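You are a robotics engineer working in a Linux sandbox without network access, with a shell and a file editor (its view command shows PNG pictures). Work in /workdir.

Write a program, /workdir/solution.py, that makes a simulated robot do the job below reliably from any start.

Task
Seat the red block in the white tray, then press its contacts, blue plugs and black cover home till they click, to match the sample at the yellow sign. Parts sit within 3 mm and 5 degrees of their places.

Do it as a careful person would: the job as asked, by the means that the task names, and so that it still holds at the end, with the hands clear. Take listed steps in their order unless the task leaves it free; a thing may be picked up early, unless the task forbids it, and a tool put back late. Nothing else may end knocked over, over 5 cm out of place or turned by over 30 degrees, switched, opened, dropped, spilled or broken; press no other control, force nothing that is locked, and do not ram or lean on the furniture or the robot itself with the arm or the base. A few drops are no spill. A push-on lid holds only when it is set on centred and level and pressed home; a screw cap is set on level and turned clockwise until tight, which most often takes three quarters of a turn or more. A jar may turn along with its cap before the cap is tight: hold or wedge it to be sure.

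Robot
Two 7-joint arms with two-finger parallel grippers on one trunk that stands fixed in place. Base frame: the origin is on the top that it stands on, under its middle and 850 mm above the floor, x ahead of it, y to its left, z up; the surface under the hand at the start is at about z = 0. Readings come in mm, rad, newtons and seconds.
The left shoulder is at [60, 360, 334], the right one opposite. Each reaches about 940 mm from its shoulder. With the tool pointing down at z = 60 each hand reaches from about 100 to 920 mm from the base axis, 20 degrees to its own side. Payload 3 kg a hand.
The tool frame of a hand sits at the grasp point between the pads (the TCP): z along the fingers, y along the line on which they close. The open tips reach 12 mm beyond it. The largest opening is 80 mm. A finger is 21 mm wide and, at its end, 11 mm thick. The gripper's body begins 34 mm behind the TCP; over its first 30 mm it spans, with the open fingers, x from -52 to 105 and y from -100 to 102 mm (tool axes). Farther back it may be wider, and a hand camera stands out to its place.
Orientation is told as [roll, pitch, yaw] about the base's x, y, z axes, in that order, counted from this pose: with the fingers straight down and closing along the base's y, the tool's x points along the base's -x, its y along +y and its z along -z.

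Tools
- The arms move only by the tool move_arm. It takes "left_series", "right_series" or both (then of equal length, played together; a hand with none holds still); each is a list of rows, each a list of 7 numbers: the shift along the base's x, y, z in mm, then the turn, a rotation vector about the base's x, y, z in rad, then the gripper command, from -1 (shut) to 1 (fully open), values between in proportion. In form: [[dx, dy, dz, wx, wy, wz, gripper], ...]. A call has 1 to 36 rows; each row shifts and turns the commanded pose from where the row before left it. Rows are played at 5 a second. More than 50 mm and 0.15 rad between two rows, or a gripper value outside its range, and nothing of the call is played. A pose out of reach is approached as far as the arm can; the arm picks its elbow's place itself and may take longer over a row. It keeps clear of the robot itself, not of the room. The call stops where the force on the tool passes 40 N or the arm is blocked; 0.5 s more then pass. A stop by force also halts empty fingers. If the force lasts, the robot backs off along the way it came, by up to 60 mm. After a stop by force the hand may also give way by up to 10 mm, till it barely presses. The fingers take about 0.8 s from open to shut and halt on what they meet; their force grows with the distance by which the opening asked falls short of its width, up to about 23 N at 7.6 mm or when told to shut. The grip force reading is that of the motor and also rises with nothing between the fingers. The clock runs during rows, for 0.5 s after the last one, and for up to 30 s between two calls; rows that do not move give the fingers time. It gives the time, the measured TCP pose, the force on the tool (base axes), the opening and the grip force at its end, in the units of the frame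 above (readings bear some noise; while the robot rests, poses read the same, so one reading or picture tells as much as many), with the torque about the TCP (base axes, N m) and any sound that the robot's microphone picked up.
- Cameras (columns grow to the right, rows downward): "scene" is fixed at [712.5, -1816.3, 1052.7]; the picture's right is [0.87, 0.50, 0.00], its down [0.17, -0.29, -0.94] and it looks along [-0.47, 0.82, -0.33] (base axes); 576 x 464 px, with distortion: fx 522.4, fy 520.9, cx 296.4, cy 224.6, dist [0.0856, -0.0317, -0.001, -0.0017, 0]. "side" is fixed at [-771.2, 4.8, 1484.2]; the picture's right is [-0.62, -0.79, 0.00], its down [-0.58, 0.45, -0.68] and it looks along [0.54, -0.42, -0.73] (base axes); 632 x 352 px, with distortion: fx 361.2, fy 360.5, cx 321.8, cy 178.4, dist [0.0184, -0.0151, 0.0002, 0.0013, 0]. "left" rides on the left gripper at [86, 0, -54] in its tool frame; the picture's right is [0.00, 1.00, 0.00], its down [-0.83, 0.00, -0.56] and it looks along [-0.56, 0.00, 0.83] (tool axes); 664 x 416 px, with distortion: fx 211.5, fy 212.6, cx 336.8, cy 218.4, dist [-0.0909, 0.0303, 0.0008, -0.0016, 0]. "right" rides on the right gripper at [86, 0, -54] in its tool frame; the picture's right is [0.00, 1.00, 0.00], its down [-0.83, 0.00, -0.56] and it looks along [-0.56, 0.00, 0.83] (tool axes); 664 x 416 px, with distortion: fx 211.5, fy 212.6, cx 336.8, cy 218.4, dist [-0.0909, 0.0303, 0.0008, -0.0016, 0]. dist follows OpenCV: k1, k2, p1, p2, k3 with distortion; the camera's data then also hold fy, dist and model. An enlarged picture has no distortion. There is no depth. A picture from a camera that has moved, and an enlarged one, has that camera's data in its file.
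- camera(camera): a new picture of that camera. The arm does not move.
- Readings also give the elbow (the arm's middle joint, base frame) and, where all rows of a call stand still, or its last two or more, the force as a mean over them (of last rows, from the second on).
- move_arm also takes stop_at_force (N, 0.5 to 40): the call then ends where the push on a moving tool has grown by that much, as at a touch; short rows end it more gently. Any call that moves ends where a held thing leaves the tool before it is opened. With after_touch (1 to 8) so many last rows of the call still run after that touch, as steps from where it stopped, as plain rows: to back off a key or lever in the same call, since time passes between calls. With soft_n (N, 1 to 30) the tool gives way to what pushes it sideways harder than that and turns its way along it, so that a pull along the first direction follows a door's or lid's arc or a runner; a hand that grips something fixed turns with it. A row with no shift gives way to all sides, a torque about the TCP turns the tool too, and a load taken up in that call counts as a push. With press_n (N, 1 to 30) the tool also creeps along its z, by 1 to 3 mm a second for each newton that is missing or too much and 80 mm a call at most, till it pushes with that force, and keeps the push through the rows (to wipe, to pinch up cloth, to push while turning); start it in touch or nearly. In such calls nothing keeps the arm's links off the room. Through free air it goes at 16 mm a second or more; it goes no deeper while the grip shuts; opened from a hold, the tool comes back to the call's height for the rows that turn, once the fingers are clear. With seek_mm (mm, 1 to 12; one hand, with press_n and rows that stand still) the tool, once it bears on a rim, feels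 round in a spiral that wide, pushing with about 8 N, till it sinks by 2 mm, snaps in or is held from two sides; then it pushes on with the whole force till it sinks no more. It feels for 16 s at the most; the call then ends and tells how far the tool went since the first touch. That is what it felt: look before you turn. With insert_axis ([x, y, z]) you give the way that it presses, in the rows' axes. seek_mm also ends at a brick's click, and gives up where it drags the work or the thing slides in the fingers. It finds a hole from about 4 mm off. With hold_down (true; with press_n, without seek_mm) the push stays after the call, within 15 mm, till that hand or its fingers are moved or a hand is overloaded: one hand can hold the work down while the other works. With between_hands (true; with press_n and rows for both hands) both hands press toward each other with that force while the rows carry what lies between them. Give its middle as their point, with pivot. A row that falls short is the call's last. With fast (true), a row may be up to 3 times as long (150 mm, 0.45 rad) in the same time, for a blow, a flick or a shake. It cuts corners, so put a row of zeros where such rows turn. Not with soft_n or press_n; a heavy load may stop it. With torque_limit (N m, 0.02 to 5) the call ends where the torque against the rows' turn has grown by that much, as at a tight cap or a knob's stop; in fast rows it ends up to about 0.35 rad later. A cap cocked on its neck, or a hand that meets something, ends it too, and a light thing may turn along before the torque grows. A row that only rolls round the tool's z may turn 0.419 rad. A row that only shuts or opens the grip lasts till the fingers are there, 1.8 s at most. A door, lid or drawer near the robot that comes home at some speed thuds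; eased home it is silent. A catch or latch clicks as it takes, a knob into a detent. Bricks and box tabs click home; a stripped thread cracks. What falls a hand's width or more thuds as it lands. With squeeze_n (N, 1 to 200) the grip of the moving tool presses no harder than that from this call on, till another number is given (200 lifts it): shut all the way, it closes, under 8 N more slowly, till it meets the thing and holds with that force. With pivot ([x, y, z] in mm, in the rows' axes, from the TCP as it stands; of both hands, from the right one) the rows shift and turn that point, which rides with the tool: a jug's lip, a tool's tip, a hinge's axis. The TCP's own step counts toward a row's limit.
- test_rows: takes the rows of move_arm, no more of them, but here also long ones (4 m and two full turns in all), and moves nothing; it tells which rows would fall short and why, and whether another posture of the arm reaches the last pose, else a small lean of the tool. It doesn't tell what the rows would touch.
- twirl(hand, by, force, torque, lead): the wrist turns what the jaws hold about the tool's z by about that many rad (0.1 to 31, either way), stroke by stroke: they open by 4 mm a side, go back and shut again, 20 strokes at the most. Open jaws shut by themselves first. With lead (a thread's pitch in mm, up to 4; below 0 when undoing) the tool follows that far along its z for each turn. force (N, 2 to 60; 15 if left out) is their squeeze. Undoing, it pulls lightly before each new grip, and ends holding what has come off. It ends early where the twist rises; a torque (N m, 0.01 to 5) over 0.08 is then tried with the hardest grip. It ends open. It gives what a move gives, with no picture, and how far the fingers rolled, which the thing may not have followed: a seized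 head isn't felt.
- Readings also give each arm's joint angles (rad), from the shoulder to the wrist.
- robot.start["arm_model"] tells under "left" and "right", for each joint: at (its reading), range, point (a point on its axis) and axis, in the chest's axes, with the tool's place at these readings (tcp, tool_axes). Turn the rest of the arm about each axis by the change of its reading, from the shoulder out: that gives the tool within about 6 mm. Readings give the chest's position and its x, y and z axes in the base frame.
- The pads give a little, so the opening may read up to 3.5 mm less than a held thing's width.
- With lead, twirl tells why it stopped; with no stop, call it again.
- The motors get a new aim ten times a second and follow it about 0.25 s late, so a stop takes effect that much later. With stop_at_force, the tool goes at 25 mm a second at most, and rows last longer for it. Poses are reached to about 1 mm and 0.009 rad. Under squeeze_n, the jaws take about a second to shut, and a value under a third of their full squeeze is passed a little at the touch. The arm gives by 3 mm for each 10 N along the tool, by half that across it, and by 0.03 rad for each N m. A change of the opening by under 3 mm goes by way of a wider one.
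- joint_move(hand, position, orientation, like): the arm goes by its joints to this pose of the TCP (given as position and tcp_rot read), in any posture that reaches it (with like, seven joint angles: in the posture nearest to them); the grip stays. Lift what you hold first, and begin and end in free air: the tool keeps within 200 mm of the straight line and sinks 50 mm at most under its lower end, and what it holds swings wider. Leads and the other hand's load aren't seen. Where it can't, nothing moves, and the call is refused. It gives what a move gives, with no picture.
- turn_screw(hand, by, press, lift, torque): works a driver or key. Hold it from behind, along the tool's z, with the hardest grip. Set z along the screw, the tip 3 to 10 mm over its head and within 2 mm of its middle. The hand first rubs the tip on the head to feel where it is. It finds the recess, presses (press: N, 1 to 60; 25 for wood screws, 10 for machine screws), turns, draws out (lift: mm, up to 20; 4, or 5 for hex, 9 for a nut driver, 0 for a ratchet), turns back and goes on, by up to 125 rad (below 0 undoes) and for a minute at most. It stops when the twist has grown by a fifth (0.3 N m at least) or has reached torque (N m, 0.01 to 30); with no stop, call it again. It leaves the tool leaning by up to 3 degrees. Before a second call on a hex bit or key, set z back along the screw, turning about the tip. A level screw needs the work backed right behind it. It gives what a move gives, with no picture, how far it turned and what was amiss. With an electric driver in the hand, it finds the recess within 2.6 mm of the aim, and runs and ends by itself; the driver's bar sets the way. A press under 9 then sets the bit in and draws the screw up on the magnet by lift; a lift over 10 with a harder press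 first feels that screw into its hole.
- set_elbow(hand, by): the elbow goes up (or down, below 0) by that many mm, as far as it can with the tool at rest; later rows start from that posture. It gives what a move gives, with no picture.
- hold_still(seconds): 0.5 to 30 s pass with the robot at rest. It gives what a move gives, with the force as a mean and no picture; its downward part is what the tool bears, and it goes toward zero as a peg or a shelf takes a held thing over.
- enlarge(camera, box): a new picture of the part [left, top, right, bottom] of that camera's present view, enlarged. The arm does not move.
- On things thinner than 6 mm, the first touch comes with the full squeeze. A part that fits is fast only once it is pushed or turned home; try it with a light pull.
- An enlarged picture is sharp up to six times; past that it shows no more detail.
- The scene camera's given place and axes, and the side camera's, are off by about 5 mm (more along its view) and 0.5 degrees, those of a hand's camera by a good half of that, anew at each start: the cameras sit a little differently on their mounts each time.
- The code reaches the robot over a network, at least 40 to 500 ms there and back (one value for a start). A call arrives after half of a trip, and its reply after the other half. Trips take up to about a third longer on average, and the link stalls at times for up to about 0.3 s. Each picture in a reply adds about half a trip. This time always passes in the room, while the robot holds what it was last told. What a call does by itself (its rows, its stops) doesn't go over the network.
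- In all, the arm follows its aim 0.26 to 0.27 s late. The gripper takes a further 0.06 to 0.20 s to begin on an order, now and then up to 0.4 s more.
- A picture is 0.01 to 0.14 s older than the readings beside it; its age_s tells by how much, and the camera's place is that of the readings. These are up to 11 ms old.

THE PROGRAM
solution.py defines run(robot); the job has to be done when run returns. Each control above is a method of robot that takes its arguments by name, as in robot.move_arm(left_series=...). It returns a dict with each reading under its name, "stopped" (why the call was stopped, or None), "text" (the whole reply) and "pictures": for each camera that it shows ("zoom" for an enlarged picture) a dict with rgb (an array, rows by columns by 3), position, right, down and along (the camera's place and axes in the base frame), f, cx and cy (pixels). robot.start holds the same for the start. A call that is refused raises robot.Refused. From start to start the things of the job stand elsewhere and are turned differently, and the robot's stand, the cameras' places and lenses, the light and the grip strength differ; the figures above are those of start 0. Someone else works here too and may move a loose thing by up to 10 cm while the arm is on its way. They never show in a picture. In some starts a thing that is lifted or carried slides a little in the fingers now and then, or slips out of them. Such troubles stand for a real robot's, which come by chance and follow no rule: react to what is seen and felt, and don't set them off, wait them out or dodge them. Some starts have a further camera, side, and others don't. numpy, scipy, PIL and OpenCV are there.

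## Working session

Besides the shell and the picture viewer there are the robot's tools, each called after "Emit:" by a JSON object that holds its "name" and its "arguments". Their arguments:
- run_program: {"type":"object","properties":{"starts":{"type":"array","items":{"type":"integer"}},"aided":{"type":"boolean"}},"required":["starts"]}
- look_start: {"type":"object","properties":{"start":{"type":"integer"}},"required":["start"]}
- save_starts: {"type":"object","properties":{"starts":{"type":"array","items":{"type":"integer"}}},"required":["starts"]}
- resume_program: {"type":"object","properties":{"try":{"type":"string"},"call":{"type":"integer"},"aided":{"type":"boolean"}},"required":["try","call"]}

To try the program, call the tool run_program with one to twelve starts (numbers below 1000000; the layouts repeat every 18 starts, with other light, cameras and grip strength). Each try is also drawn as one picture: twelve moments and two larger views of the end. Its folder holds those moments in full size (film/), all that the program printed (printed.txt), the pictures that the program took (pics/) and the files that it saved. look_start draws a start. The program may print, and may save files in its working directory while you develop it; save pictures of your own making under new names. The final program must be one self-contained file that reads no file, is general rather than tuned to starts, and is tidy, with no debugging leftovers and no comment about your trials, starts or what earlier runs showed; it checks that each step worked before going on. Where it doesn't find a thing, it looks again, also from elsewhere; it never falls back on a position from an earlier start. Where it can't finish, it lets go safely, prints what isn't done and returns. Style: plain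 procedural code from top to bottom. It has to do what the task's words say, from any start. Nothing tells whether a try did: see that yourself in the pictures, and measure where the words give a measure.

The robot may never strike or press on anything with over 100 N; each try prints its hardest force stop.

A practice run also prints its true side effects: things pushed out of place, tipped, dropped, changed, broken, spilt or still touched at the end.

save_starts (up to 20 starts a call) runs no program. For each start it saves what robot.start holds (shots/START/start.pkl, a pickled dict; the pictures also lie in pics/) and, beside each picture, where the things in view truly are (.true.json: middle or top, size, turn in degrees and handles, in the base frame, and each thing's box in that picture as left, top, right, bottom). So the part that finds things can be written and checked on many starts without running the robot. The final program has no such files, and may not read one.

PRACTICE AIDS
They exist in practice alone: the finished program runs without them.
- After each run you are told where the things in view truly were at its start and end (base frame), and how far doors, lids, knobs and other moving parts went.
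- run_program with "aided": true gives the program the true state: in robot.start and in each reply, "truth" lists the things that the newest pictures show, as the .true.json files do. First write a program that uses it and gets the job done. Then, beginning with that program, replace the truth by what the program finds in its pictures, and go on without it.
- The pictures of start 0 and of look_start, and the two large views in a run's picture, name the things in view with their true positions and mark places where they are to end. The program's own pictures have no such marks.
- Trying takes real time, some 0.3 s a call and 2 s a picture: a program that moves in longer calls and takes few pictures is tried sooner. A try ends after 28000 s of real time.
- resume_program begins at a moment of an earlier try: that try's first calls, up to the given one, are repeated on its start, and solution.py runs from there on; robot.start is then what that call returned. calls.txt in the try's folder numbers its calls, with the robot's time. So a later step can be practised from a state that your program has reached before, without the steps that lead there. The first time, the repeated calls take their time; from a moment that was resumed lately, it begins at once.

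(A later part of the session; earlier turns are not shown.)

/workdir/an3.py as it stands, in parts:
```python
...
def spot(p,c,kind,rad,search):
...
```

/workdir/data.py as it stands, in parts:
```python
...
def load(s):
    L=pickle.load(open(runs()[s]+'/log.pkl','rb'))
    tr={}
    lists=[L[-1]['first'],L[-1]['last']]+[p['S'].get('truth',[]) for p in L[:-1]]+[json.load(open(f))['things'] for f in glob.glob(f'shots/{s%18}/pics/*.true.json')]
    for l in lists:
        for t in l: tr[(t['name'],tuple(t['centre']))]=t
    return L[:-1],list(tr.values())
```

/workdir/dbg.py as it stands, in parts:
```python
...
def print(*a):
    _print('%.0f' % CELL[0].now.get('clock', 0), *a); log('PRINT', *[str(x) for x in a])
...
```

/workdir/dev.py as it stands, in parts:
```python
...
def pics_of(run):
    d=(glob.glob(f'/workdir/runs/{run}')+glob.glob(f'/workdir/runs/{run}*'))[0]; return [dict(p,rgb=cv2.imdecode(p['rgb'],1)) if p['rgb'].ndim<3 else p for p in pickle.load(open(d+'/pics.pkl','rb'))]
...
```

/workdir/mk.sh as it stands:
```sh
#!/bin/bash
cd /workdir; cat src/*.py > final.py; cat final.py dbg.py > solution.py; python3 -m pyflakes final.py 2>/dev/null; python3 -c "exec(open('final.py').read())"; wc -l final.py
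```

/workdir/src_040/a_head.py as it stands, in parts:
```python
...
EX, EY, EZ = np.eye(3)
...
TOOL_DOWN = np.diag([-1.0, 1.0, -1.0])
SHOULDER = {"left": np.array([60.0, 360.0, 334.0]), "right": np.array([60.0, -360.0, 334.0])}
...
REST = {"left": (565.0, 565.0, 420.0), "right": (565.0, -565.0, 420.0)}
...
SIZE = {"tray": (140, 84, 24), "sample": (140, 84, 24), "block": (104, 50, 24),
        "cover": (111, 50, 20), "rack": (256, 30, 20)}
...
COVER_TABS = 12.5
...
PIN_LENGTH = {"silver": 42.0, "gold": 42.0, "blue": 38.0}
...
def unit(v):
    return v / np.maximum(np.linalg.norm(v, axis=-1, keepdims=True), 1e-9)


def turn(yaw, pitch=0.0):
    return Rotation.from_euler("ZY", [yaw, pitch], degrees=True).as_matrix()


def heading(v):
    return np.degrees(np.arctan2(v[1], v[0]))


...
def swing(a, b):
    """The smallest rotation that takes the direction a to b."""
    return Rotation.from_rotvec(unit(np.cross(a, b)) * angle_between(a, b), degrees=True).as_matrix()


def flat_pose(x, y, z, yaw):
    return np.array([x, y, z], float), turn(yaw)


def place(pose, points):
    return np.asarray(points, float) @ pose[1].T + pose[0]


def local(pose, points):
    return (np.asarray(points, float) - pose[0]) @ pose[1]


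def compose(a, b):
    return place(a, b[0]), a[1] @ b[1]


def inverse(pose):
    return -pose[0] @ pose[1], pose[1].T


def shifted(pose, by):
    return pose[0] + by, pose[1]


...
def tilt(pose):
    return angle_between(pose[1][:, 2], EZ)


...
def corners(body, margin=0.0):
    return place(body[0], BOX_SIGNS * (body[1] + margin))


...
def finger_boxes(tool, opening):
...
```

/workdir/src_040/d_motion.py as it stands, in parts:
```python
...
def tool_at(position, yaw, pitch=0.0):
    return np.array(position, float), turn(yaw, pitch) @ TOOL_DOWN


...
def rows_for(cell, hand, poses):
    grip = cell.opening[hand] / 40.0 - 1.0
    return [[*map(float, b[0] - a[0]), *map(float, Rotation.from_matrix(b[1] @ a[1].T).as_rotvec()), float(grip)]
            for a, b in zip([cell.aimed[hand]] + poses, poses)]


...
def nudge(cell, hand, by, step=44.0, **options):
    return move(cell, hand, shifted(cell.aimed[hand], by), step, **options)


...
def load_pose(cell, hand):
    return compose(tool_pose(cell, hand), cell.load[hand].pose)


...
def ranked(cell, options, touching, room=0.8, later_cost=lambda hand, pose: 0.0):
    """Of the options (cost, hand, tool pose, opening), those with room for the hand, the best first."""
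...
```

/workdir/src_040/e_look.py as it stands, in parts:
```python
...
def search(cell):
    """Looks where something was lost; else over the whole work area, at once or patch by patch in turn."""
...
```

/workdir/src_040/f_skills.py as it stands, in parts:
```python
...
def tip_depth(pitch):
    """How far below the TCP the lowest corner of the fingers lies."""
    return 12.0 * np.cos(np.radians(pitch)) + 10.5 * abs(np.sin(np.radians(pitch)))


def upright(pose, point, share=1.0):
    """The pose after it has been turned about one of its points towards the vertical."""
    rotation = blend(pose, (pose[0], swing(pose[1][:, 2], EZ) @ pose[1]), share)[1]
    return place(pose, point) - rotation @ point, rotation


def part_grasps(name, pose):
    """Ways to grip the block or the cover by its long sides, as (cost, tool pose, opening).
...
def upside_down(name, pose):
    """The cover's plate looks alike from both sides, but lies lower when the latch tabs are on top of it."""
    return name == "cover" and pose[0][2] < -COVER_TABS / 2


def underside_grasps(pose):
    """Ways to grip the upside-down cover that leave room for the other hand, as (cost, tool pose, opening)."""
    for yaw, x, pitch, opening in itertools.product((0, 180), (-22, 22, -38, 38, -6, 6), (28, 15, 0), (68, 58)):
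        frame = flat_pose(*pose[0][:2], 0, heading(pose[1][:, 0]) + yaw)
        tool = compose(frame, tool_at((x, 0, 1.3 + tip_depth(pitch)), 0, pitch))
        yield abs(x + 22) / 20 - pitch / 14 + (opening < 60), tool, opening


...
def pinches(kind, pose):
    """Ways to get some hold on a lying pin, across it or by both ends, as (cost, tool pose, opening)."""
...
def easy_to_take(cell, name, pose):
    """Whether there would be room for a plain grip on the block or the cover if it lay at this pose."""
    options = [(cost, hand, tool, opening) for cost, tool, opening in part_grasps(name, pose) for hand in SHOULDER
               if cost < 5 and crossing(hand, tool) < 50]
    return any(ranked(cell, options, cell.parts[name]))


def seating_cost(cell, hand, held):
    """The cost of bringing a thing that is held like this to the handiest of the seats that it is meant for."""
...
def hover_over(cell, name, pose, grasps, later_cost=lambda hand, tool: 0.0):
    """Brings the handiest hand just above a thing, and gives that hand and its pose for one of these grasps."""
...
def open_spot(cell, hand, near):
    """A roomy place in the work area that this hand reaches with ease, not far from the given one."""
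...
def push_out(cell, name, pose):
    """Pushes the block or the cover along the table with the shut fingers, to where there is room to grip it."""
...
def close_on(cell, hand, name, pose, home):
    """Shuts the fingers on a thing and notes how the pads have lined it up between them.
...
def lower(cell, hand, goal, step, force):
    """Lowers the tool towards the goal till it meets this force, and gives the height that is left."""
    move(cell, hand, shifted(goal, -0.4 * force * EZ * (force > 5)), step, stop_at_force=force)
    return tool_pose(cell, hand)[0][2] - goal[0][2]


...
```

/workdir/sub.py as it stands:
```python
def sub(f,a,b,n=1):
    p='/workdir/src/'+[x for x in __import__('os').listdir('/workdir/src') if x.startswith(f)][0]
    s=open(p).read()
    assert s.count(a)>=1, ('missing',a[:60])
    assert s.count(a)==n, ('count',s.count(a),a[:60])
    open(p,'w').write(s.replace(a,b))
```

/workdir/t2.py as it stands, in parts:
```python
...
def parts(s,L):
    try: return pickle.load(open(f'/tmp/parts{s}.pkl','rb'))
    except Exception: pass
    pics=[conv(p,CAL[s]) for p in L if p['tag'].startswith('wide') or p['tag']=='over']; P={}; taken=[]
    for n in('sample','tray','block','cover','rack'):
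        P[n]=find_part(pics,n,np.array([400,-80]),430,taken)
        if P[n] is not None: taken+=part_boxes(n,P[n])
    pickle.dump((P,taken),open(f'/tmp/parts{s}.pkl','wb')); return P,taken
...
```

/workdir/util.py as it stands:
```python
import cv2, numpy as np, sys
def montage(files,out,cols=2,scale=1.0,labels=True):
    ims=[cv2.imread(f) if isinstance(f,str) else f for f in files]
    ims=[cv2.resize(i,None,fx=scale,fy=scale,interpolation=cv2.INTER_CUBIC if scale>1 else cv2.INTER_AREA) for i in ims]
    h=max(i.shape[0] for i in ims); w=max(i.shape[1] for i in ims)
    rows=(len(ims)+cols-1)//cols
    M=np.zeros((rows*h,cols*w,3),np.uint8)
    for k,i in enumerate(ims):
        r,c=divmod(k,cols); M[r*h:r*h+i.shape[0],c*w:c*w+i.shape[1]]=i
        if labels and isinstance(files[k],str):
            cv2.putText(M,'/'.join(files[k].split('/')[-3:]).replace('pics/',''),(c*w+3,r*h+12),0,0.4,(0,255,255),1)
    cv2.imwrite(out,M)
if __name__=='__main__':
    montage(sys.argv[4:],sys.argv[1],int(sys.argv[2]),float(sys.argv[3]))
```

```bash
cd /workdir && python3 - <<'E'
from sub import sub
sub('f', '''def pin_grasps(kind, pose):''', '''def sideways_lean(name, pose):
    """How far the cover leans over one of its long edges."""
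    return np.degrees(np.arcsin(abs(pose[1][2, 1]))) * (name == "cover")


def edge_grasps(pose):
    """Ways to pinch a leaning cover between its lower and its upper edge, as (cost, tool pose, opening)."""
    for x, yaw, pitch, share, opening in itertools.product(
            range(-48, 49, 12), (0, 180), (0, -15, 15), (0.5, 0.6, 0.7), (60, 55)):
        frame = upright(pose, np.array([x, 0, 16.0]), share)
        tool = compose(frame, tool_at((x, 0, 4 + tip_depth(pitch)), yaw, pitch))
        lowest = min(corners(body)[:, 2].min() for body in finger_boxes(tool, opening))
        yield 12 + abs(x) / 12 + abs(pitch) / 5 + max(-lowest, 0), shifted(tool, max(1.2 - lowest, 0) * EZ), opening


def pin_grasps(kind, pose):''')
sub('f', '''    for yaw, aside in itertools.product(range(0, 360, 15), (0, -0.5, 0.5, -1, 1)):
        tool = tool_at([*spot[:2], max(13.3, spot[2] + 7)], heading(pose[1][:, 2]) + yaw)
        tool = shifted(tool, aside * (6 + 7 * np.cos(np.radians(yaw)) ** 2) * tool[1][:, 0])
        x, y, _ = np.abs(local(tool, outline)).T
        yield 2 * abs(aside) + 2 * abs(np.sin(np.radians(2 * yaw))), tool, 2 * round(y[x < 12].max()) + 6
''', '''    for yaw, aside, pitch in itertools.product(range(0, 360, 15), (0, -0.5, 0.5, -1, 1), (0, -12, 12, -24, 24)):
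        angle = heading(pose[1][:, 2]) + yaw
        tool = tool_at([*spot[:2], max(1.3, spot[2] - 5) + tip_depth(pitch)], angle, pitch)
        along = aside * (6 + 7 * np.cos(np.radians(yaw)) ** 2) + 7 * np.tan(np.radians(pitch))
        tool = shifted(tool, turn(angle) @ EX * along)
        x, y, _ = np.abs(local(tool, outline)).T
        yield 2 * abs(aside) + 2 * abs(np.sin(np.radians(2 * yaw))) + abs(pitch) / 6, tool, 2 * round(y[x < 12].max()) + 6


def grasps_for(name, pose):
    if name in PIN_LENGTH:
        return pin_grasps(name, pose)
    if upside_down(name, pose):
        return underside_grasps(pose)
    return [*part_grasps(name, pose), *(edge_grasps(pose) if 15 < sideways_lean(name, pose) < TOPPLED else ())]
''')
sub('a', '''COVER_TABS = 12.5
''', '''COVER_TABS = 12.5
TOPPLED = 38.0
''')
sub('f', '''def take(cell, name, pose, pics):''', '''def tip_back(cell, name, pose):
    """Nudges the upper edge of a cover that has toppled onto one long side, so that it drops back on its tabs."""
    way = -unit(pose[1][:, 2] * [1, 1, 0])
    edges = [place(pose, [x, np.copysign(25, pose[1][2, 1]), SIZE[name][2]]) for x in (0, -35, 35)]
    stances = [(rank, tool_at(edge - 25 * way + 5 * EZ, heading(way) + yaw), 0)
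               for rank, edge in enumerate(edges) for yaw in range(0, 360, 90)]
    hand, tool = hover_over(cell, name, pose, stances)
    if lower(cell, hand, tool, 8.0, 4.0) < 3:
        nudge(cell, hand, 21 * way, 3.0, stop_at_force=3.0)
    nudge(cell, hand, 45 * EZ - 4 * way)
    cell.lost = cell.parts.pop(name)[0]


def take(cell, name, pose, pics):''')
sub('f', '''    flipped = upside_down(name, pose)
    grasps = underside_grasps(pose) if flipped else (pin_grasps if name in PIN_LENGTH else part_grasps)(name, pose)
    try:
        hand, tool = hover_over(cell, name, pose, grasps,
                                lambda hand, tool: seating_cost(cell, hand, compose(inverse(tool), pose)))
    except NoRoom:
        if name not in PIN_LENGTH:
            push_out(cell, name, pose)
''', '''    try:
        hand, tool = hover_over(cell, name, pose, grasps_for(name, pose),
                                lambda hand, tool: seating_cost(cell, hand, compose(inverse(tool), pose)))
    except NoRoom:
        if name not in PIN_LENGTH:
            (tip_back if sideways_lean(name, pose) >= TOPPLED else push_out)(cell, name, pose)
''')
sub('f', '''    if flipped:
        found = compose(found, ((SIZE[name][2] + COVER_TABS) * EZ, np.diag([1.0, -1.0, -1.0])))
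    close_on(cell, hand, name, found, found[0] * [1, 1, not flipped])
''', '''    if upside_down(name, pose):
        found = compose(found, ((SIZE[name][2] + COVER_TABS) * EZ, np.diag([1.0, -1.0, -1.0])))
    astray = name in SIZE and tilt(found) > 6
    close_on(cell, hand, name, found, open_spot(cell, hand, found[0]) if astray else found[0])
''')
sub('f', '''        steps, goal = [by * way for by in range(5, length + 10, 10)], shifted(pose, length * way)
''', '''        steps = [by * way for by in range(5, length + 10, 10)]
        goal = flat_pose(*(pose[0] + length * way)[:2], 0, heading(pose[1][:, 0]))
''')
sub('f', '''        if "cover" not in cell.parts:
            search(cell)
        pose = cell.parts.get("cover")
        if pose is None or pose[0][2] < 2.5 and easy_to_take(SimpleNamespace(**dict(vars(later), pins=[])), "cover", pose):
            return
''', '''        while "cover" not in cell.parts:
            search(cell)
        pose = cell.parts["cover"]
        if pose[0][2] < 2.5 and easy_to_take(SimpleNamespace(**dict(vars(later), pins=[])), "cover", pose):
            return
''')
sub('d', '''    rows = rows_for(cell, hand, poses)
    for first''', '''    rows, start = rows_for(cell, hand, poses), cell.aimed[hand]
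    for first''')
sub('d', '''        cell.lost = load_pose(cell, hand)[0]
        del cell.load[hand]
''', '''        cell.lost = (start[0] + tool[0]) / 2
        del cell.load[hand]
''')
sub('b', "swing(EZ, normal)), 100, 2)]", "swing(EZ, normal)), 130, 2)]")
E
grep -n "searches" src/*.py; ./mk.sh; cat > z2.py <<'E'
from dev import *
def mk(P, i):
    st=P[i]['state']
    c=SimpleNamespace(parts=dict(st['parts']),pins=list(st['pins']),seated=dict(st['seated']),outskirts=[],hand='right',correction={'left':1,'right':1},now={},grips=[])
    for h in SHOULDER: c.now[h+'_position']=REST[h]; c.now[h+'_tcp_rot']=[0,0,0]
    return c
def first(c,pose,grasps):
    t=time.time(); o=[(cost,h,t,op) for cost,t,op in grasps for h in SHOULDER]
    r=next(ranked(c,o,pose),None)
    return r and (r[0],r[1][0],Rotation.from_matrix(r[1][1]@TOOL_DOWN).as_euler('ZYX',degrees=True),r[2],'in part',local(pose,r[1][0])), round(time.time()-t,1)
P=pics_of('044_start8010'); c=mk(P,-1); pose=c.parts['cover']; print(sideways_lean('cover',pose),first(c,pose,grasps_for('cover',pose)))
P=pics_of('044_start8017'); c=mk(P,-1); pose=c.parts['cover']; print(sideways_lean('cover',pose),first(c,pose,grasps_for('cover',pose)))
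P=pics_of('044_start8001'); c=mk(P,-1); k,pose,_=max(c.pins,key=lambda p:p[2]); print(k,first(c,pose,pinches(k,pose)))
E
python3 z2.py
```

```text
src/e_look.py:281:    cell.searches += 1
src/e_look.py:282:    if cell.searches > 9:
src/e_look.py:284:    if cell.searches % 3:
src/f_skills.py:224:    cell.searches = 0
src/f_skills.py:281:        choice = [pin for pin in cell.pins if appeal(cell, pin, kind) > (0.22 if cell.searches < 3 else 0.15)]
src/f_skills.py:628:        checks={hand: 0 for hand in SHOULDER}, surveys=0, searches=0, tried=[], in_vain=[], grips=[], misses=0,
1793 final.py
33.04910652814988 (('right', array([527.28,  74.63,  19.76]), array([148.02,   0.14,   9.91]), 55, 'in part', array([-36.01,   0.8 ,  17.23])), 10.2)
43.64049416008523 (None, 8.4)
blue (('right', array([431.14,  30.65,  15.22]), array([ 52.05, -12.  ,  -0.  ]), 44, 'in part', array([-10.3 ,   0.8 ,  16.93])), 9.5)
```

```bash
cd /workdir && ls && cat mk.sh && cat test_drop.py && diff -r src src_040 | head -400
```

```text
an1.py
an2.py
an3.py
an4.py
an5.py
base.py
body.py
cal.pkl
ctx.py
data.py
dbg.py
dev.py
e1.py
e10.py
e11.py
e12.py
e13.py
e14.py
e15.py
e16.py
e17.py
e18.py
e19.py
e2.py
e20.py
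e3.py
e4.py
e5.py
e6.py
e7.py
e8.py
e9.py
elb.py
final.py
mk.sh
p1.py
p2.py
p3.py
p4.py
p5.py
p6.py
pics
rep.py
runs
shots
solution.py
solution_041.py
src
src_022
src_026
src_027
src_032
src_034
src_037
src_038
src_040
src_v1
src_v2
start0
sub.py
summ.py
t1.py
t10.py
t11.py
t12.py
t13.py
t14.py
t15.py
t16.py
t17.py
t18.py
t19.py
t2.py
t20.py
t21.py
t22.py
t23.py
t24.py
t25.py
t26.py
t27.py
t28.py
t29.py
t3.py
t30.py
t31.py
t4.py
t5.py
t6.py
t7.py
t8.py
t9.py
test_block.py
test_block2.py
test_drop.py
test_flip.py
test_look.py
test_rescue.py
test_roll.py
util.py
x1.py
x2.py
x3.py
x4.py
x5.py
x6.py
x7.py
y1.py
y2.py
y3.py
y4.py
y5.py
y6.py
y7.py
y8.py
y9.py
z1.py
z2.py
#!/bin/bash
cd /workdir; cat src/*.py > final.py; cat final.py dbg.py > solution.py; python3 -m pyflakes final.py 2>/dev/null; python3 -c "exec(open('final.py').read())"; wc -l final.py

DROP = dict(n=0, seen=None, rng=None)
_rows_for = rows_for
_play0 = play
def play(cell, hand, poses, **o):
    if DROP['rng'] is None:
        DROP['rng'] = np.random.default_rng(int(cell.robot.start['pictures']['right']['rgb'].sum()))
    load = cell.load.get(hand)
    if load is not None and load is not DROP['seen'] and len(poses) >= 3 and not o:
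        DROP['seen'] = load
        p = 0.2 if load.name in PIN_LENGTH else 0.35
        if DROP['n'] < 3 and DROP['rng'].random() < p:
            DROP['n'] += 1
            k = int(DROP['rng'].integers(1, min(len(poses), 30)))
            rows = rows_for(cell, hand, poses)[:36]
            for r in rows[max(0, k - 2):k + 2]: r[6] = (load.width + 12) / 40 - 1
            rows.append([0, 0, 0, 0, 0, 0, -1.0])
            note(cell, cell.robot.move_arm(**{hand + '_series': rows[:36]}))
            cell.aimed[hand] = tool_pose(cell, hand)
            print('DROP', load.name, 'row', k, 'of', len(poses), fmt(poses[k][0]))
            return _play0(cell, hand, [cell.aimed[hand]])
    return _play0(cell, hand, poses, **o)
diff -r src/a_head.py src_040/a_head.py
46d45
< TOPPLED = 38.0
diff -r src/b_vision.py src_040/b_vision.py
261c261
<             [pic], name, ([*centre[:2], z] - SIZE[name][2] * normal, swing(EZ, normal)), 130, 2)]
---
>             [pic], name, ([*centre[:2], z] - SIZE[name][2] * normal, swing(EZ, normal)), 100, 2)]
diff -r src/d_motion.py src_040/d_motion.py
72c72
<     rows, start = rows_for(cell, hand, poses), cell.aimed[hand]
---
>     rows = rows_for(cell, hand, poses)
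81c81
<         cell.lost = (start[0] + tool[0]) / 2
---
>         cell.lost = load_pose(cell, hand)[0]
diff -r src/f_skills.py src_040/f_skills.py
47,61d46
< def sideways_lean(name, pose):
<     """How far the cover leans over one of its long edges."""
<     return np.degrees(np.arcsin(abs(pose[1][2, 1]))) * (name == "cover")
< 
< 
< def edge_grasps(pose):
<     """Ways to pinch a leaning cover between its lower and its upper edge, as (cost, tool pose, opening)."""
<     for x, yaw, pitch, share, opening in itertools.product(
<             range(-48, 49, 12), (0, 180), (0, -15, 15), (0.5, 0.6, 0.7), (60, 55)):
<         frame = upright(pose, np.array([x, 0, 16.0]), share)
<         tool = compose(frame, tool_at((x, 0, 4 + tip_depth(pitch)), yaw, pitch))
<         lowest = min(corners(body)[:, 2].min() for body in finger_boxes(tool, opening))
<         yield 12 + abs(x) / 12 + abs(pitch) / 5 + max(-lowest, 0), shifted(tool, max(1.2 - lowest, 0) * EZ), opening
< 
< 
79,83c64,66
<     for yaw, aside, pitch in itertools.product(range(0, 360, 15), (0, -0.5, 0.5, -1, 1), (0, -12, 12, -24, 24)):
<         angle = heading(pose[1][:, 2]) + yaw
<         tool = tool_at([*spot[:2], max(1.3, spot[2] - 5) + tip_depth(pitch)], angle, pitch)
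<         along = aside * (6 + 7 * np.cos(np.radians(yaw)) ** 2) + 7 * np.tan(np.radians(pitch))
<         tool = shifted(tool, turn(angle) @ EX * along)
---
>     for yaw, aside in itertools.product(range(0, 360, 15), (0, -0.5, 0.5, -1, 1)):
>         tool = tool_at([*spot[:2], max(13.3, spot[2] + 7)], heading(pose[1][:, 2]) + yaw)
>         tool = shifted(tool, aside * (6 + 7 * np.cos(np.radians(yaw)) ** 2) * tool[1][:, 0])
85,93c68
<         yield 2 * abs(aside) + 2 * abs(np.sin(np.radians(2 * yaw))) + abs(pitch) / 6, tool, 2 * round(y[x < 12].max()) + 6
< 
< 
< def grasps_for(name, pose):
<     if name in PIN_LENGTH:
<         return pin_grasps(name, pose)
<     if upside_down(name, pose):
<         return underside_grasps(pose)
<     return [*part_grasps(name, pose), *(edge_grasps(pose) if 15 < sideways_lean(name, pose) < TOPPLED else ())]
---
>         yield 2 * abs(aside) + 2 * abs(np.sin(np.radians(2 * yaw))), tool, 2 * round(y[x < 12].max()) + 6
159,160c134
<         steps = [by * way for by in range(5, length + 10, 10)]
<         goal = flat_pose(*(pose[0] + length * way)[:2], 0, heading(pose[1][:, 0]))
---
>         steps, goal = [by * way for by in range(5, length + 10, 10)], shifted(pose, length * way)
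176,188d149
< def tip_back(cell, name, pose):
<     """Nudges the upper edge of a cover that has toppled onto one long side, so that it drops back on its tabs."""
<     way = -unit(pose[1][:, 2] * [1, 1, 0])
<     edges = [place(pose, [x, np.copysign(25, pose[1][2, 1]), SIZE[name][2]]) for x in (0, -35, 35)]
<     stances = [(rank, tool_at(edge - 25 * way + 5 * EZ, heading(way) + yaw), 0)
<                for rank, edge in enumerate(edges) for yaw in range(0, 360, 90)]
<     hand, tool = hover_over(cell, name, pose, stances)
<     if lower(cell, hand, tool, 8.0, 4.0) < 3:
<         nudge(cell, hand, 21 * way, 3.0, stop_at_force=3.0)
<     nudge(cell, hand, 45 * EZ - 4 * way)
<     cell.lost = cell.parts.pop(name)[0]
< 
< 
193a155,156
>     flipped = upside_down(name, pose)
>     grasps = underside_grasps(pose) if flipped else (pin_grasps if name in PIN_LENGTH else part_grasps)(name, pose)
195c158
<         hand, tool = hover_over(cell, name, pose, grasps_for(name, pose),
---
>         hand, tool = hover_over(cell, name, pose, grasps,
199c162
<             (tip_back if sideways_lean(name, pose) >= TOPPLED else push_out)(cell, name, pose)
---
>             push_out(cell, name, pose)
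220c183
<     if upside_down(name, pose):
---
>     if flipped:
222,223c185
<     astray = name in SIZE and tilt(found) > 6
<     close_on(cell, hand, name, found, open_spot(cell, hand, found[0]) if astray else found[0])
---
>     close_on(cell, hand, name, found, found[0] * [1, 1, not flipped])
462c424
<         while "cover" not in cell.parts:
---
>         if "cover" not in cell.parts:
464,465c426,427
<         pose = cell.parts["cover"]
<         if pose[0][2] < 2.5 and easy_to_take(SimpleNamespace(**dict(vars(later), pins=[])), "cover", pose):
---
>         pose = cell.parts.get("cover")
>         if pose is None or pose[0][2] < 2.5 and easy_to_take(SimpleNamespace(**dict(vars(later), pins=[])), "cover", pose):
```

```bash
cd /workdir && ./mk.sh && cat final.py dbg.py test_drop.py > solution.py && sed -n 1,330p src/f_skills.py
```

```text
1793 final.py


# ---------------------------------------------------------------- picking up

def tip_depth(pitch):
    """How far below the TCP the lowest corner of the fingers lies."""
    return 12.0 * np.cos(np.radians(pitch)) + 10.5 * abs(np.sin(np.radians(pitch)))


def upright(pose, point, share=1.0):
    """The pose after it has been turned about one of its points towards the vertical."""
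    rotation = blend(pose, (pose[0], swing(pose[1][:, 2], EZ) @ pose[1]), share)[1]
    return place(pose, point) - rotation @ point, rotation


def part_grasps(name, pose):
    """Ways to grip the block or the cover by its long sides, as (cost, tool pose, opening).

    A hand that is rolled a little keeps its body over something tall that stands beside the part.
    """
    shares = (0, 0.5, 1) if tilt(pose) > 4 else (0,)
    styles = ((0, 0, 68), (0, 0, 58), (0, 4.5, 68), (0, 4.5, 58), (-10, 5, 68), (10, 5, 68))
    for share, (roll, lift, opening), yaw, x, pitch in itertools.product(
            shares, styles, (0, 180), (0, -12, 12, -24, 24, -33, 33, -42, 42), (0, -15, 15, -28, 28)):
        frame = upright(pose, np.array([x, 0, 17.0]), share)
        position, rotation = tool_at((x, 0, FINGERTIPS_AT[name] + lift + tip_depth(pitch)), yaw, pitch)
        tool = compose(frame, (position, Rotation.from_rotvec(roll * EX, degrees=True).as_matrix() @ rotation))
        askew = abs(90 - angle_between(tool[1][:, 1], pose[1][:, 2]))
        if askew < 13 and angle_between(tool[1][:, 2], -pose[1][:, 2]) < 30:
            cost = abs(x) / 8 + max(pitch / 3, -pitch / 5) + (opening < 60) + 3 * share + lift / 2
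            yield cost + askew / 5 + abs(roll) / 2, tool, opening


def upside_down(name, pose):
    """The cover's plate looks alike from both sides, but lies lower when the latch tabs are on top of it."""
    return name == "cover" and pose[0][2] < -COVER_TABS / 2


def underside_grasps(pose):
    """Ways to grip the upside-down cover that leave room for the other hand, as (cost, tool pose, opening)."""
    for yaw, x, pitch, opening in itertools.product((0, 180), (-22, 22, -38, 38, -6, 6), (28, 15, 0), (68, 58)):
        frame = flat_pose(*pose[0][:2], 0, heading(pose[1][:, 0]) + yaw)
        tool = compose(frame, tool_at((x, 0, 1.3 + tip_depth(pitch)), 0, pitch))
        yield abs(x + 22) / 20 - pitch / 14 + (opening < 60), tool, opening


def sideways_lean(name, pose):
    """How far the cover leans over one of its long edges."""
    return np.degrees(np.arcsin(abs(pose[1][2, 1]))) * (name == "cover")


def edge_grasps(pose):
    """Ways to pinch a leaning cover between its lower and its upper edge, as (cost, tool pose, opening)."""
    for x, yaw, pitch, share, opening in itertools.product(
            range(-48, 49, 12), (0, 180), (0, -15, 15), (0.5, 0.6, 0.7), (60, 55)):
        frame = upright(pose, np.array([x, 0, 16.0]), share)
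        tool = compose(frame, tool_at((x, 0, 4 + tip_depth(pitch)), yaw, pitch))
        lowest = min(corners(body)[:, 2].min() for body in finger_boxes(tool, opening))
        yield 12 + abs(x) / 12 + abs(pitch) / 5 + max(-lowest, 0), shifted(tool, max(1.2 - lowest, 0) * EZ), opening


def pin_grasps(kind, pose):
    """Ways to grip a lying pin by its shank or a standing one by its head, as (cost, tool pose, opening)."""
    if tilt(pose) > 45:
        spot = place(pose, [0, 0, 3.0])
        for opening, lift in itertools.product((24, 16, 11), (0, 1.5, 3, 4.5)):
            tool = tool_at([*spot[:2], max(13.3, spot[2] + 7 + lift)], heading(pose[1][:, 2]))
            yield 8 - opening / 3 + 2 * lift, tool, opening
        return
    frame = pose if tilt(pose) > 3 else upright(pose, np.array([0, 0, 26.0]))
    for yaw, pitch, opening in itertools.product(range(0, 360, 15), (0, -12, 12, -24, 24, -36, 36, -44, 44), (22, 14)):
        tool = compose(frame, tool_at((0, 0, FINGERTIPS_AT[kind] + tip_depth(pitch)), yaw, pitch))
        yield abs(pitch) / 8 + 1.5 * (opening < 20), tool, opening


def pinches(kind, pose):
    """Ways to get some hold on a lying pin, across it or by both ends, as (cost, tool pose, opening)."""
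    spot, outline = middle(kind, pose), edge_points(thing_boxes(kind, pose), 2.0)
    for yaw, aside, pitch in itertools.product(range(0, 360, 15), (0, -0.5, 0.5, -1, 1), (0, -12, 12, -24, 24)):
        angle = heading(pose[1][:, 2]) + yaw
        tool = tool_at([*spot[:2], max(1.3, spot[2] - 5) + tip_depth(pitch)], angle, pitch)
        along = aside * (6 + 7 * np.cos(np.radians(yaw)) ** 2) + 7 * np.tan(np.radians(pitch))
        tool = shifted(tool, turn(angle) @ EX * along)
        x, y, _ = np.abs(local(tool, outline)).T
        yield 2 * abs(aside) + 2 * abs(np.sin(np.radians(2 * yaw))) + abs(pitch) / 6, tool, 2 * round(y[x < 12].max()) + 6


def grasps_for(name, pose):
    if name in PIN_LENGTH:
        return pin_grasps(name, pose)
    if upside_down(name, pose):
        return underside_grasps(pose)
    return [*part_grasps(name, pose), *(edge_grasps(pose) if 15 < sideways_lean(name, pose) < TOPPLED else ())]


def easy_to_take(cell, name, pose):
    """Whether there would be room for a plain grip on the block or the cover if it lay at this pose."""
    options = [(cost, hand, tool, opening) for cost, tool, opening in part_grasps(name, pose) for hand in SHOULDER
               if cost < 5 and crossing(hand, tool) < 50]
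    return any(ranked(cell, options, cell.parts[name]))


def seating_cost(cell, hand, held):
    """The cost of bringing a thing that is held like this to the handiest of the seats that it is meant for."""
    if held[1][2, 2] > -0.5:
        hand, held = OTHER[hand], inverse(tool_at(34 * EZ, 0))
    tools = sorted((compose(seat, inverse(held)) for seat in cell.seats), key=lambda tool: effort(hand, tool))
    least = next((effort(hand, tool) for tool in tools if gap(PALM, tool, boxes_of(seated_pins(cell))) > 1.5), 1.0)
    return 3 * least ** 4 + 50 * (least > 0.97)


def repeats(cell, hand, tool):
    """How often a grip like this one has been tried before."""
    return sum(other == hand and np.linalg.norm(pose[0] - tool[0]) < 15 and np.abs(pose[1] - tool[1]).max() < 0.3
               for other, pose in cell.grips)


def hover_over(cell, name, pose, grasps, later_cost=lambda hand, tool: 0.0):
    """Brings the handiest hand just above a thing, and gives that hand and its pose for one of these grasps."""
    options = [(cost + 4 * repeats(cell, hand, tool), hand, tool, opening)
               for cost, tool, opening in grasps for hand in SHOULDER]
    for hand, tool, opening in ranked(cell, options, pose, 0.8, later_cost):
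        use_hand(cell, hand)
        cell.opening[hand] = opening
        back = -tool[1][:, 2] if name in SIZE else EZ if tilt(pose) > 45 else pose[1][:, 2]
        if travel(cell, hand, at_height(shifted(tool, 29 * back), HOVER_HEIGHT), [tool]):
            cell.grips.append((hand, tool))
            return hand, tool
    raise NoRoom("there was no room to take it")


def open_spot(cell, hand, near):
    """A roomy place in the work area that this hand reaches with ease, not far from the given one."""
    spots = place(cell.area, [[x, y, 0] for x in range(-140, 41, 15) for y in range(-240, 241, 15)])
    tall = boxes_of([("sample", cell.parts["sample"])] + seated_pins(cell)) + trunk_boxes()
    room = np.minimum(distance_to(obstacles(cell), spots), 0.45 * distance_to(tall, spots)).clip(0, 55)
    awkward = [effort(hand, tool_at(spot, heading(spot - SHOULDER[hand]) + EASY_YAW[hand])) > 0.85 for spot in spots]
    return spots[np.argmax(room - np.linalg.norm(spots - near, axis=1) / 20 - 50 * np.array(awkward))]


def lift_out(cell, kind, pose):
    """Carries a lying pin, held in any way, to where there is room for a proper grip."""
    hand, tool = hover_over(cell, kind, pose, pinches(kind, pose))
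    cell.pins, cell.lost = [pin for pin in cell.pins if pin[1] is not pose], pose[0]
    if lower(cell, hand, tool, 8.0, 4.0) > 3 or set_fingers(cell, hand, 0.0) < 3:
        raise Trouble("the fingers got no hold on it")
    cell.load[hand] = SimpleNamespace(name=kind, pose=compose(inverse(tool_pose(cell, hand)), pose),
                                      width=cell.now[hand + "_width"], home=open_spot(cell, hand, pose[0]))
    put_down(cell, hand)


def push_out(cell, name, pose):
    """Pushes the block or the cover along the table with the shut fingers, to where there is room to grip it."""
    shape, others = shape_of(thing_boxes(name, ORIGIN), 6.0), obstacles(cell, pose, SURE)
    least, outermost = min(gap(shape, pose, others), 4.0) - 1.0, max(local(cell.area, pose[0])[0], 60.0)
    for length, side in itertools.product((35, 60, 85, 110), range(4)):
        angle = heading(pose[1][:, 0]) + 90 * side
        way = turn(angle) @ EX
        steps = [by * way for by in range(5, length + 10, 10)]
        goal = flat_pose(*(pose[0] + length * way)[:2], 0, heading(pose[1][:, 0]))
        if (local(cell.area, goal[0])[0] > outermost or not in_bounds(cell, goal[0])
                or min(gap(shape, shifted(pose, by), others) for by in steps) < least or not easy_to_take(cell, name, goal)):
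            continue
        start = np.r_[pose[0][:2], 18.0] - (SIZE[name][side % 2] / 2 + 18) * way
        tools = [tool_at(start, angle + yaw) for yaw in range(0, 360, 90)]
        stances = [(0.0, tool, 0) for tool in tools if min(gap(PALM, shifted(tool, by), others) for by in steps) > 2]
        with contextlib.suppress(NoRoom):
            hand, tool = hover_over(cell, name, pose, stances)
            if lower(cell, hand, tool, 8.0, 4.0) < 3:
                nudge(cell, hand, (length + 7) * way, 5.0, stop_at_force=6.0)
                cell.parts[name] = shifted(pose, ((tool_pose(cell, hand)[0] - tool[0]) @ way - 7) * way)
            nudge(cell, hand, 45 * EZ - 4 * way)
            return


def tip_back(cell, name, pose):
    """Nudges the upper edge of a cover that has toppled onto one long side, so that it drops back on its tabs."""
    way = -unit(pose[1][:, 2] * [1, 1, 0])
    edges = [place(pose, [x, np.copysign(25, pose[1][2, 1]), SIZE[name][2]]) for x in (0, -35, 35)]
    stances = [(rank, tool_at(edge - 25 * way + 5 * EZ, heading(way) + yaw), 0)
               for rank, edge in enumerate(edges) for yaw in range(0, 360, 90)]
    hand, tool = hover_over(cell, name, pose, stances)
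    if lower(cell, hand, tool, 8.0, 4.0) < 3:
        nudge(cell, hand, 21 * way, 3.0, stop_at_force=3.0)
    nudge(cell, hand, 45 * EZ - 4 * way)
    cell.lost = cell.parts.pop(name)[0]


def take(cell, name, pose, pics):
    """Grips a thing that these pictures show, after a last look at it, and gives the hand that holds it.

    If there is no room for that, the thing is brought into the open for the next attempt.
    """
    try:
        hand, tool = hover_over(cell, name, pose, grasps_for(name, pose),
                                lambda hand, tool: seating_cost(cell, hand, compose(inverse(tool), pose)))
    except NoRoom:
        if name not in PIN_LENGTH:
            (tip_back if sideways_lean(name, pose) >= TOPPLED else push_out)(cell, name, pose)
        elif tilt(pose) > 45:
            lift_out(cell, name, pose)
        raise
    cell.pins = [pin for pin in cell.pins if pin[1] is not pose]
    cell.parts.pop(name, None)
    model, bodies = model_of(name), thing_boxes(name, pose)
    last = photograph(cell, hand, np.concatenate([corners(body, 8.0) for body in bodies]))
    found = fit(pics + [last], model, pose, (1.5, 1.5, 1, 2, 2, 0.01 if name in PIN_LENGTH else 2), (1.5, 1, 0.7))
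    offset = max(ground_grid((0, 0), 2.5, 0.5, 0.0).reshape(-1, 3), key=lambda by: quality([last], model, shifted(found, by)))
    if quality([last], model, shifted(found, offset)) < 0.28:
        cell.lost = pose[0]
        raise Trouble("it is no longer where it was")
    found = shifted(found, (offset @ tool[1][:, 1]) * tool[1][:, 1])
    tool = shifted(tool, (middle(name, found) - middle(name, pose)) * [1, 1, 0])
    move(cell, hand, tool, 8.0, stop_at_force=4.0)
    if tool_pose(cell, hand)[0][2] > tool[0][2] + 3:
        cell.lost = pose[0]
        raise Trouble("the fingers did not get down to it")
    if name in PIN_LENGTH and tilt(found) < 3:
        found = upright(found, np.array([0, 0, 21.0]))
    if upside_down(name, pose):
        found = compose(found, ((SIZE[name][2] + COVER_TABS) * EZ, np.diag([1.0, -1.0, -1.0])))
    astray = name in SIZE and tilt(found) > 6
    close_on(cell, hand, name, found, open_spot(cell, hand, found[0]) if astray else found[0])
    cell.searches = 0
    return hand


def close_on(cell, hand, name, pose, home):
    """Shuts the fingers on a thing and notes how the pads have lined it up between them.

    The block and the cover keep most of a marked roll against the hand.
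    """
    position, rotation = compose(inverse(tool_pose(cell, hand)), pose)
    if name in PIN_LENGTH:
        side = unit(EY - rotation[1, 2] * rotation[:, 2])
        rotation = np.stack([np.cross(side, rotation[:, 2]), side, rotation[:, 2]], axis=1)
        width, roll = 2 * (SHANK_RADIUS if rotation[2, 2] > -0.5 else PIN_RADIUS[name]), 0.0
    else:
        width, roll = SIZE[name][1], 0.8 * rotation[2, 1] * (abs(rotation[2, 1]) > 0.08)
    opening, measured = cell.opening[hand], set_fingers(cell, hand, 0.0)
    if not width - 3.5 < measured < width + 1.5:
        set_fingers(cell, hand, opening)
        cell.lost = home
        raise Trouble("the fingers did not close on it")
    lined = swing(rotation[:, 1], np.array([0, np.sign(rotation[1, 1]), roll]))
    held = lined @ position * [1, 0, 1] - 17 * (lined @ rotation)[1, 2] * EY, lined @ rotation
    cell.load[hand] = SimpleNamespace(name=name, pose=held, width=measured, home=home)


def release(cell, hand, by):
    set_fingers(cell, hand, cell.load.pop(hand).width + by)


def fetch_part(cell, name):
    """Finds and grips the block or the cover, and gives the hand that holds it."""
    for _ in range(6):
        if name not in cell.parts:
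            search(cell)
            continue
        expected = cell.parts[name]
        pics = inspect(cell, place(expected, [0, 0, SIZE[name][2] + 2]), around(expected, 72, 62, 0, 40))
        spread = (5, 5, 0.5, 0.01, 0.01, 5) if tilt(expected) < 1 and abs(expected[0][2]) < 3 else (5, 5, 3, 4, 4, 5)
        pose = best_part(pics, name, [expected], spread, ()) if pics else None
        if pose is None:
            cell.lost = cell.parts.pop(name)[0]
        else:
            cell.parts[name] = pose
            note_pins(cell, pics, pose[0], 62, 8, SURE)
            return take(cell, name, pose, pics)
    raise Trouble("it was not found")


def appeal(cell, pin, kind):
    """How worthwhile it is to go and look at this possible pin."""
    return min(pin[2], 0.55) * 0.6 ** visits(pin, cell.in_vain) * (1.0 if pin[0] == kind else 0.3)


def fetch_pin(cell, kind):
    """Finds and grips a loose pin of this kind, and gives the hand that holds it."""
    while True:
        choice = [pin for pin in cell.pins if appeal(cell, pin, kind) > (0.22 if cell.searches < 3 else 0.15)]
        if not choice or cell.lost is not None:
            search(cell)
            continue
        spot = middle(*max(choice, key=lambda pin: appeal(cell, pin, kind) * 0.8 ** visits(pin, cell.tried))[:2])
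        cell.tried.append(spot)
        pics = inspect(cell, spot, around((spot, np.eye(3)), 42, 42, -spot[2], 46 - spot[2]))
        if pics:
            note_pins(cell, pics, spot, 40, 6, SURE)
            for name, pose, _ in cell.pins:
                if name == kind and np.linalg.norm(middle(kind, pose) - spot) < 25:
                    return take(cell, kind, pose, pics)
        cell.in_vain.append(spot)


def measure_load(cell, hand):
    """Measures how the block or the cover has slid and turned between the pads, if its top is in good view."""
    load = cell.load[hand]
    model, top = model_of(load.name), SIZE[load.name][2]
    pic = dict(photograph(cell, hand, around(load_pose(cell, hand), 58, 27, top - 12, top)), load=[])
    held, grip, best = compose(pic["tool"], load.pose), inverse(load.pose)[0], 0.5
    loose = 1 + 25 * abs(load.pose[1][2, 1])
    for x, z, angle in sorted(itertools.product((0, -4, 4), (0, -3, -6, -9, -12, 3), range(-18, 19, 6)), key=np.linalg.norm):
        pose = compose(held, (grip - turn(0, angle) @ grip + [x, 0, z], turn(0, angle)))
        pose = fit([pic], model, pose, (2, 0.7 * loose, 3, loose, 4, 1), (2, 1.5, 1, 0.6, 0.4))
        score = quality([pic], model, pose) * (local(pose, pic["pose"][0])[2] > top + 30)
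        if score > best:
            best, load.pose = score, compose(inverse(pic["tool"]), pose)
        if best > 0.65:
            break


def hand_over(cell, giver):
    """Turns a lying pin or the upside-down cover upright: one hand offers its top side to the other hand."""
    taker, load, side = OTHER[giver], cell.load[giver], 1 if giver == "right" else -1
    if load.name in PIN_LENGTH:
        lean, along, cell.opening[taker] = 0.0, 0.0, 22.0
    else:
        grip = inverse(load.pose)[0][0]
        lean, along, cell.opening[taker] = 28.0, grip - np.copysign(44.0, grip), 68.0
    pitch = (angle_between(load.pose[1][:, 2], EZ) + lean - 180) / 2
    rest(cell, taker)
    if not travel(cell, giver, tool_at(MEETING, 90 * side, pitch)):
        raise Trouble("the hands could not meet")
    thing = load_pose(cell, giver)

    def grip_pose(back):
        facing = swing(turn(-90 * side, pitch - lean) @ EZ, thing[1][:, 2]) @ tool_at(MEETING, -90 * side, pitch)[1]
        return place(thing, [along, 0, FINGERTIPS_AT[load.name] + tip_depth(lean)]) - back * facing[:, 2], facing
```

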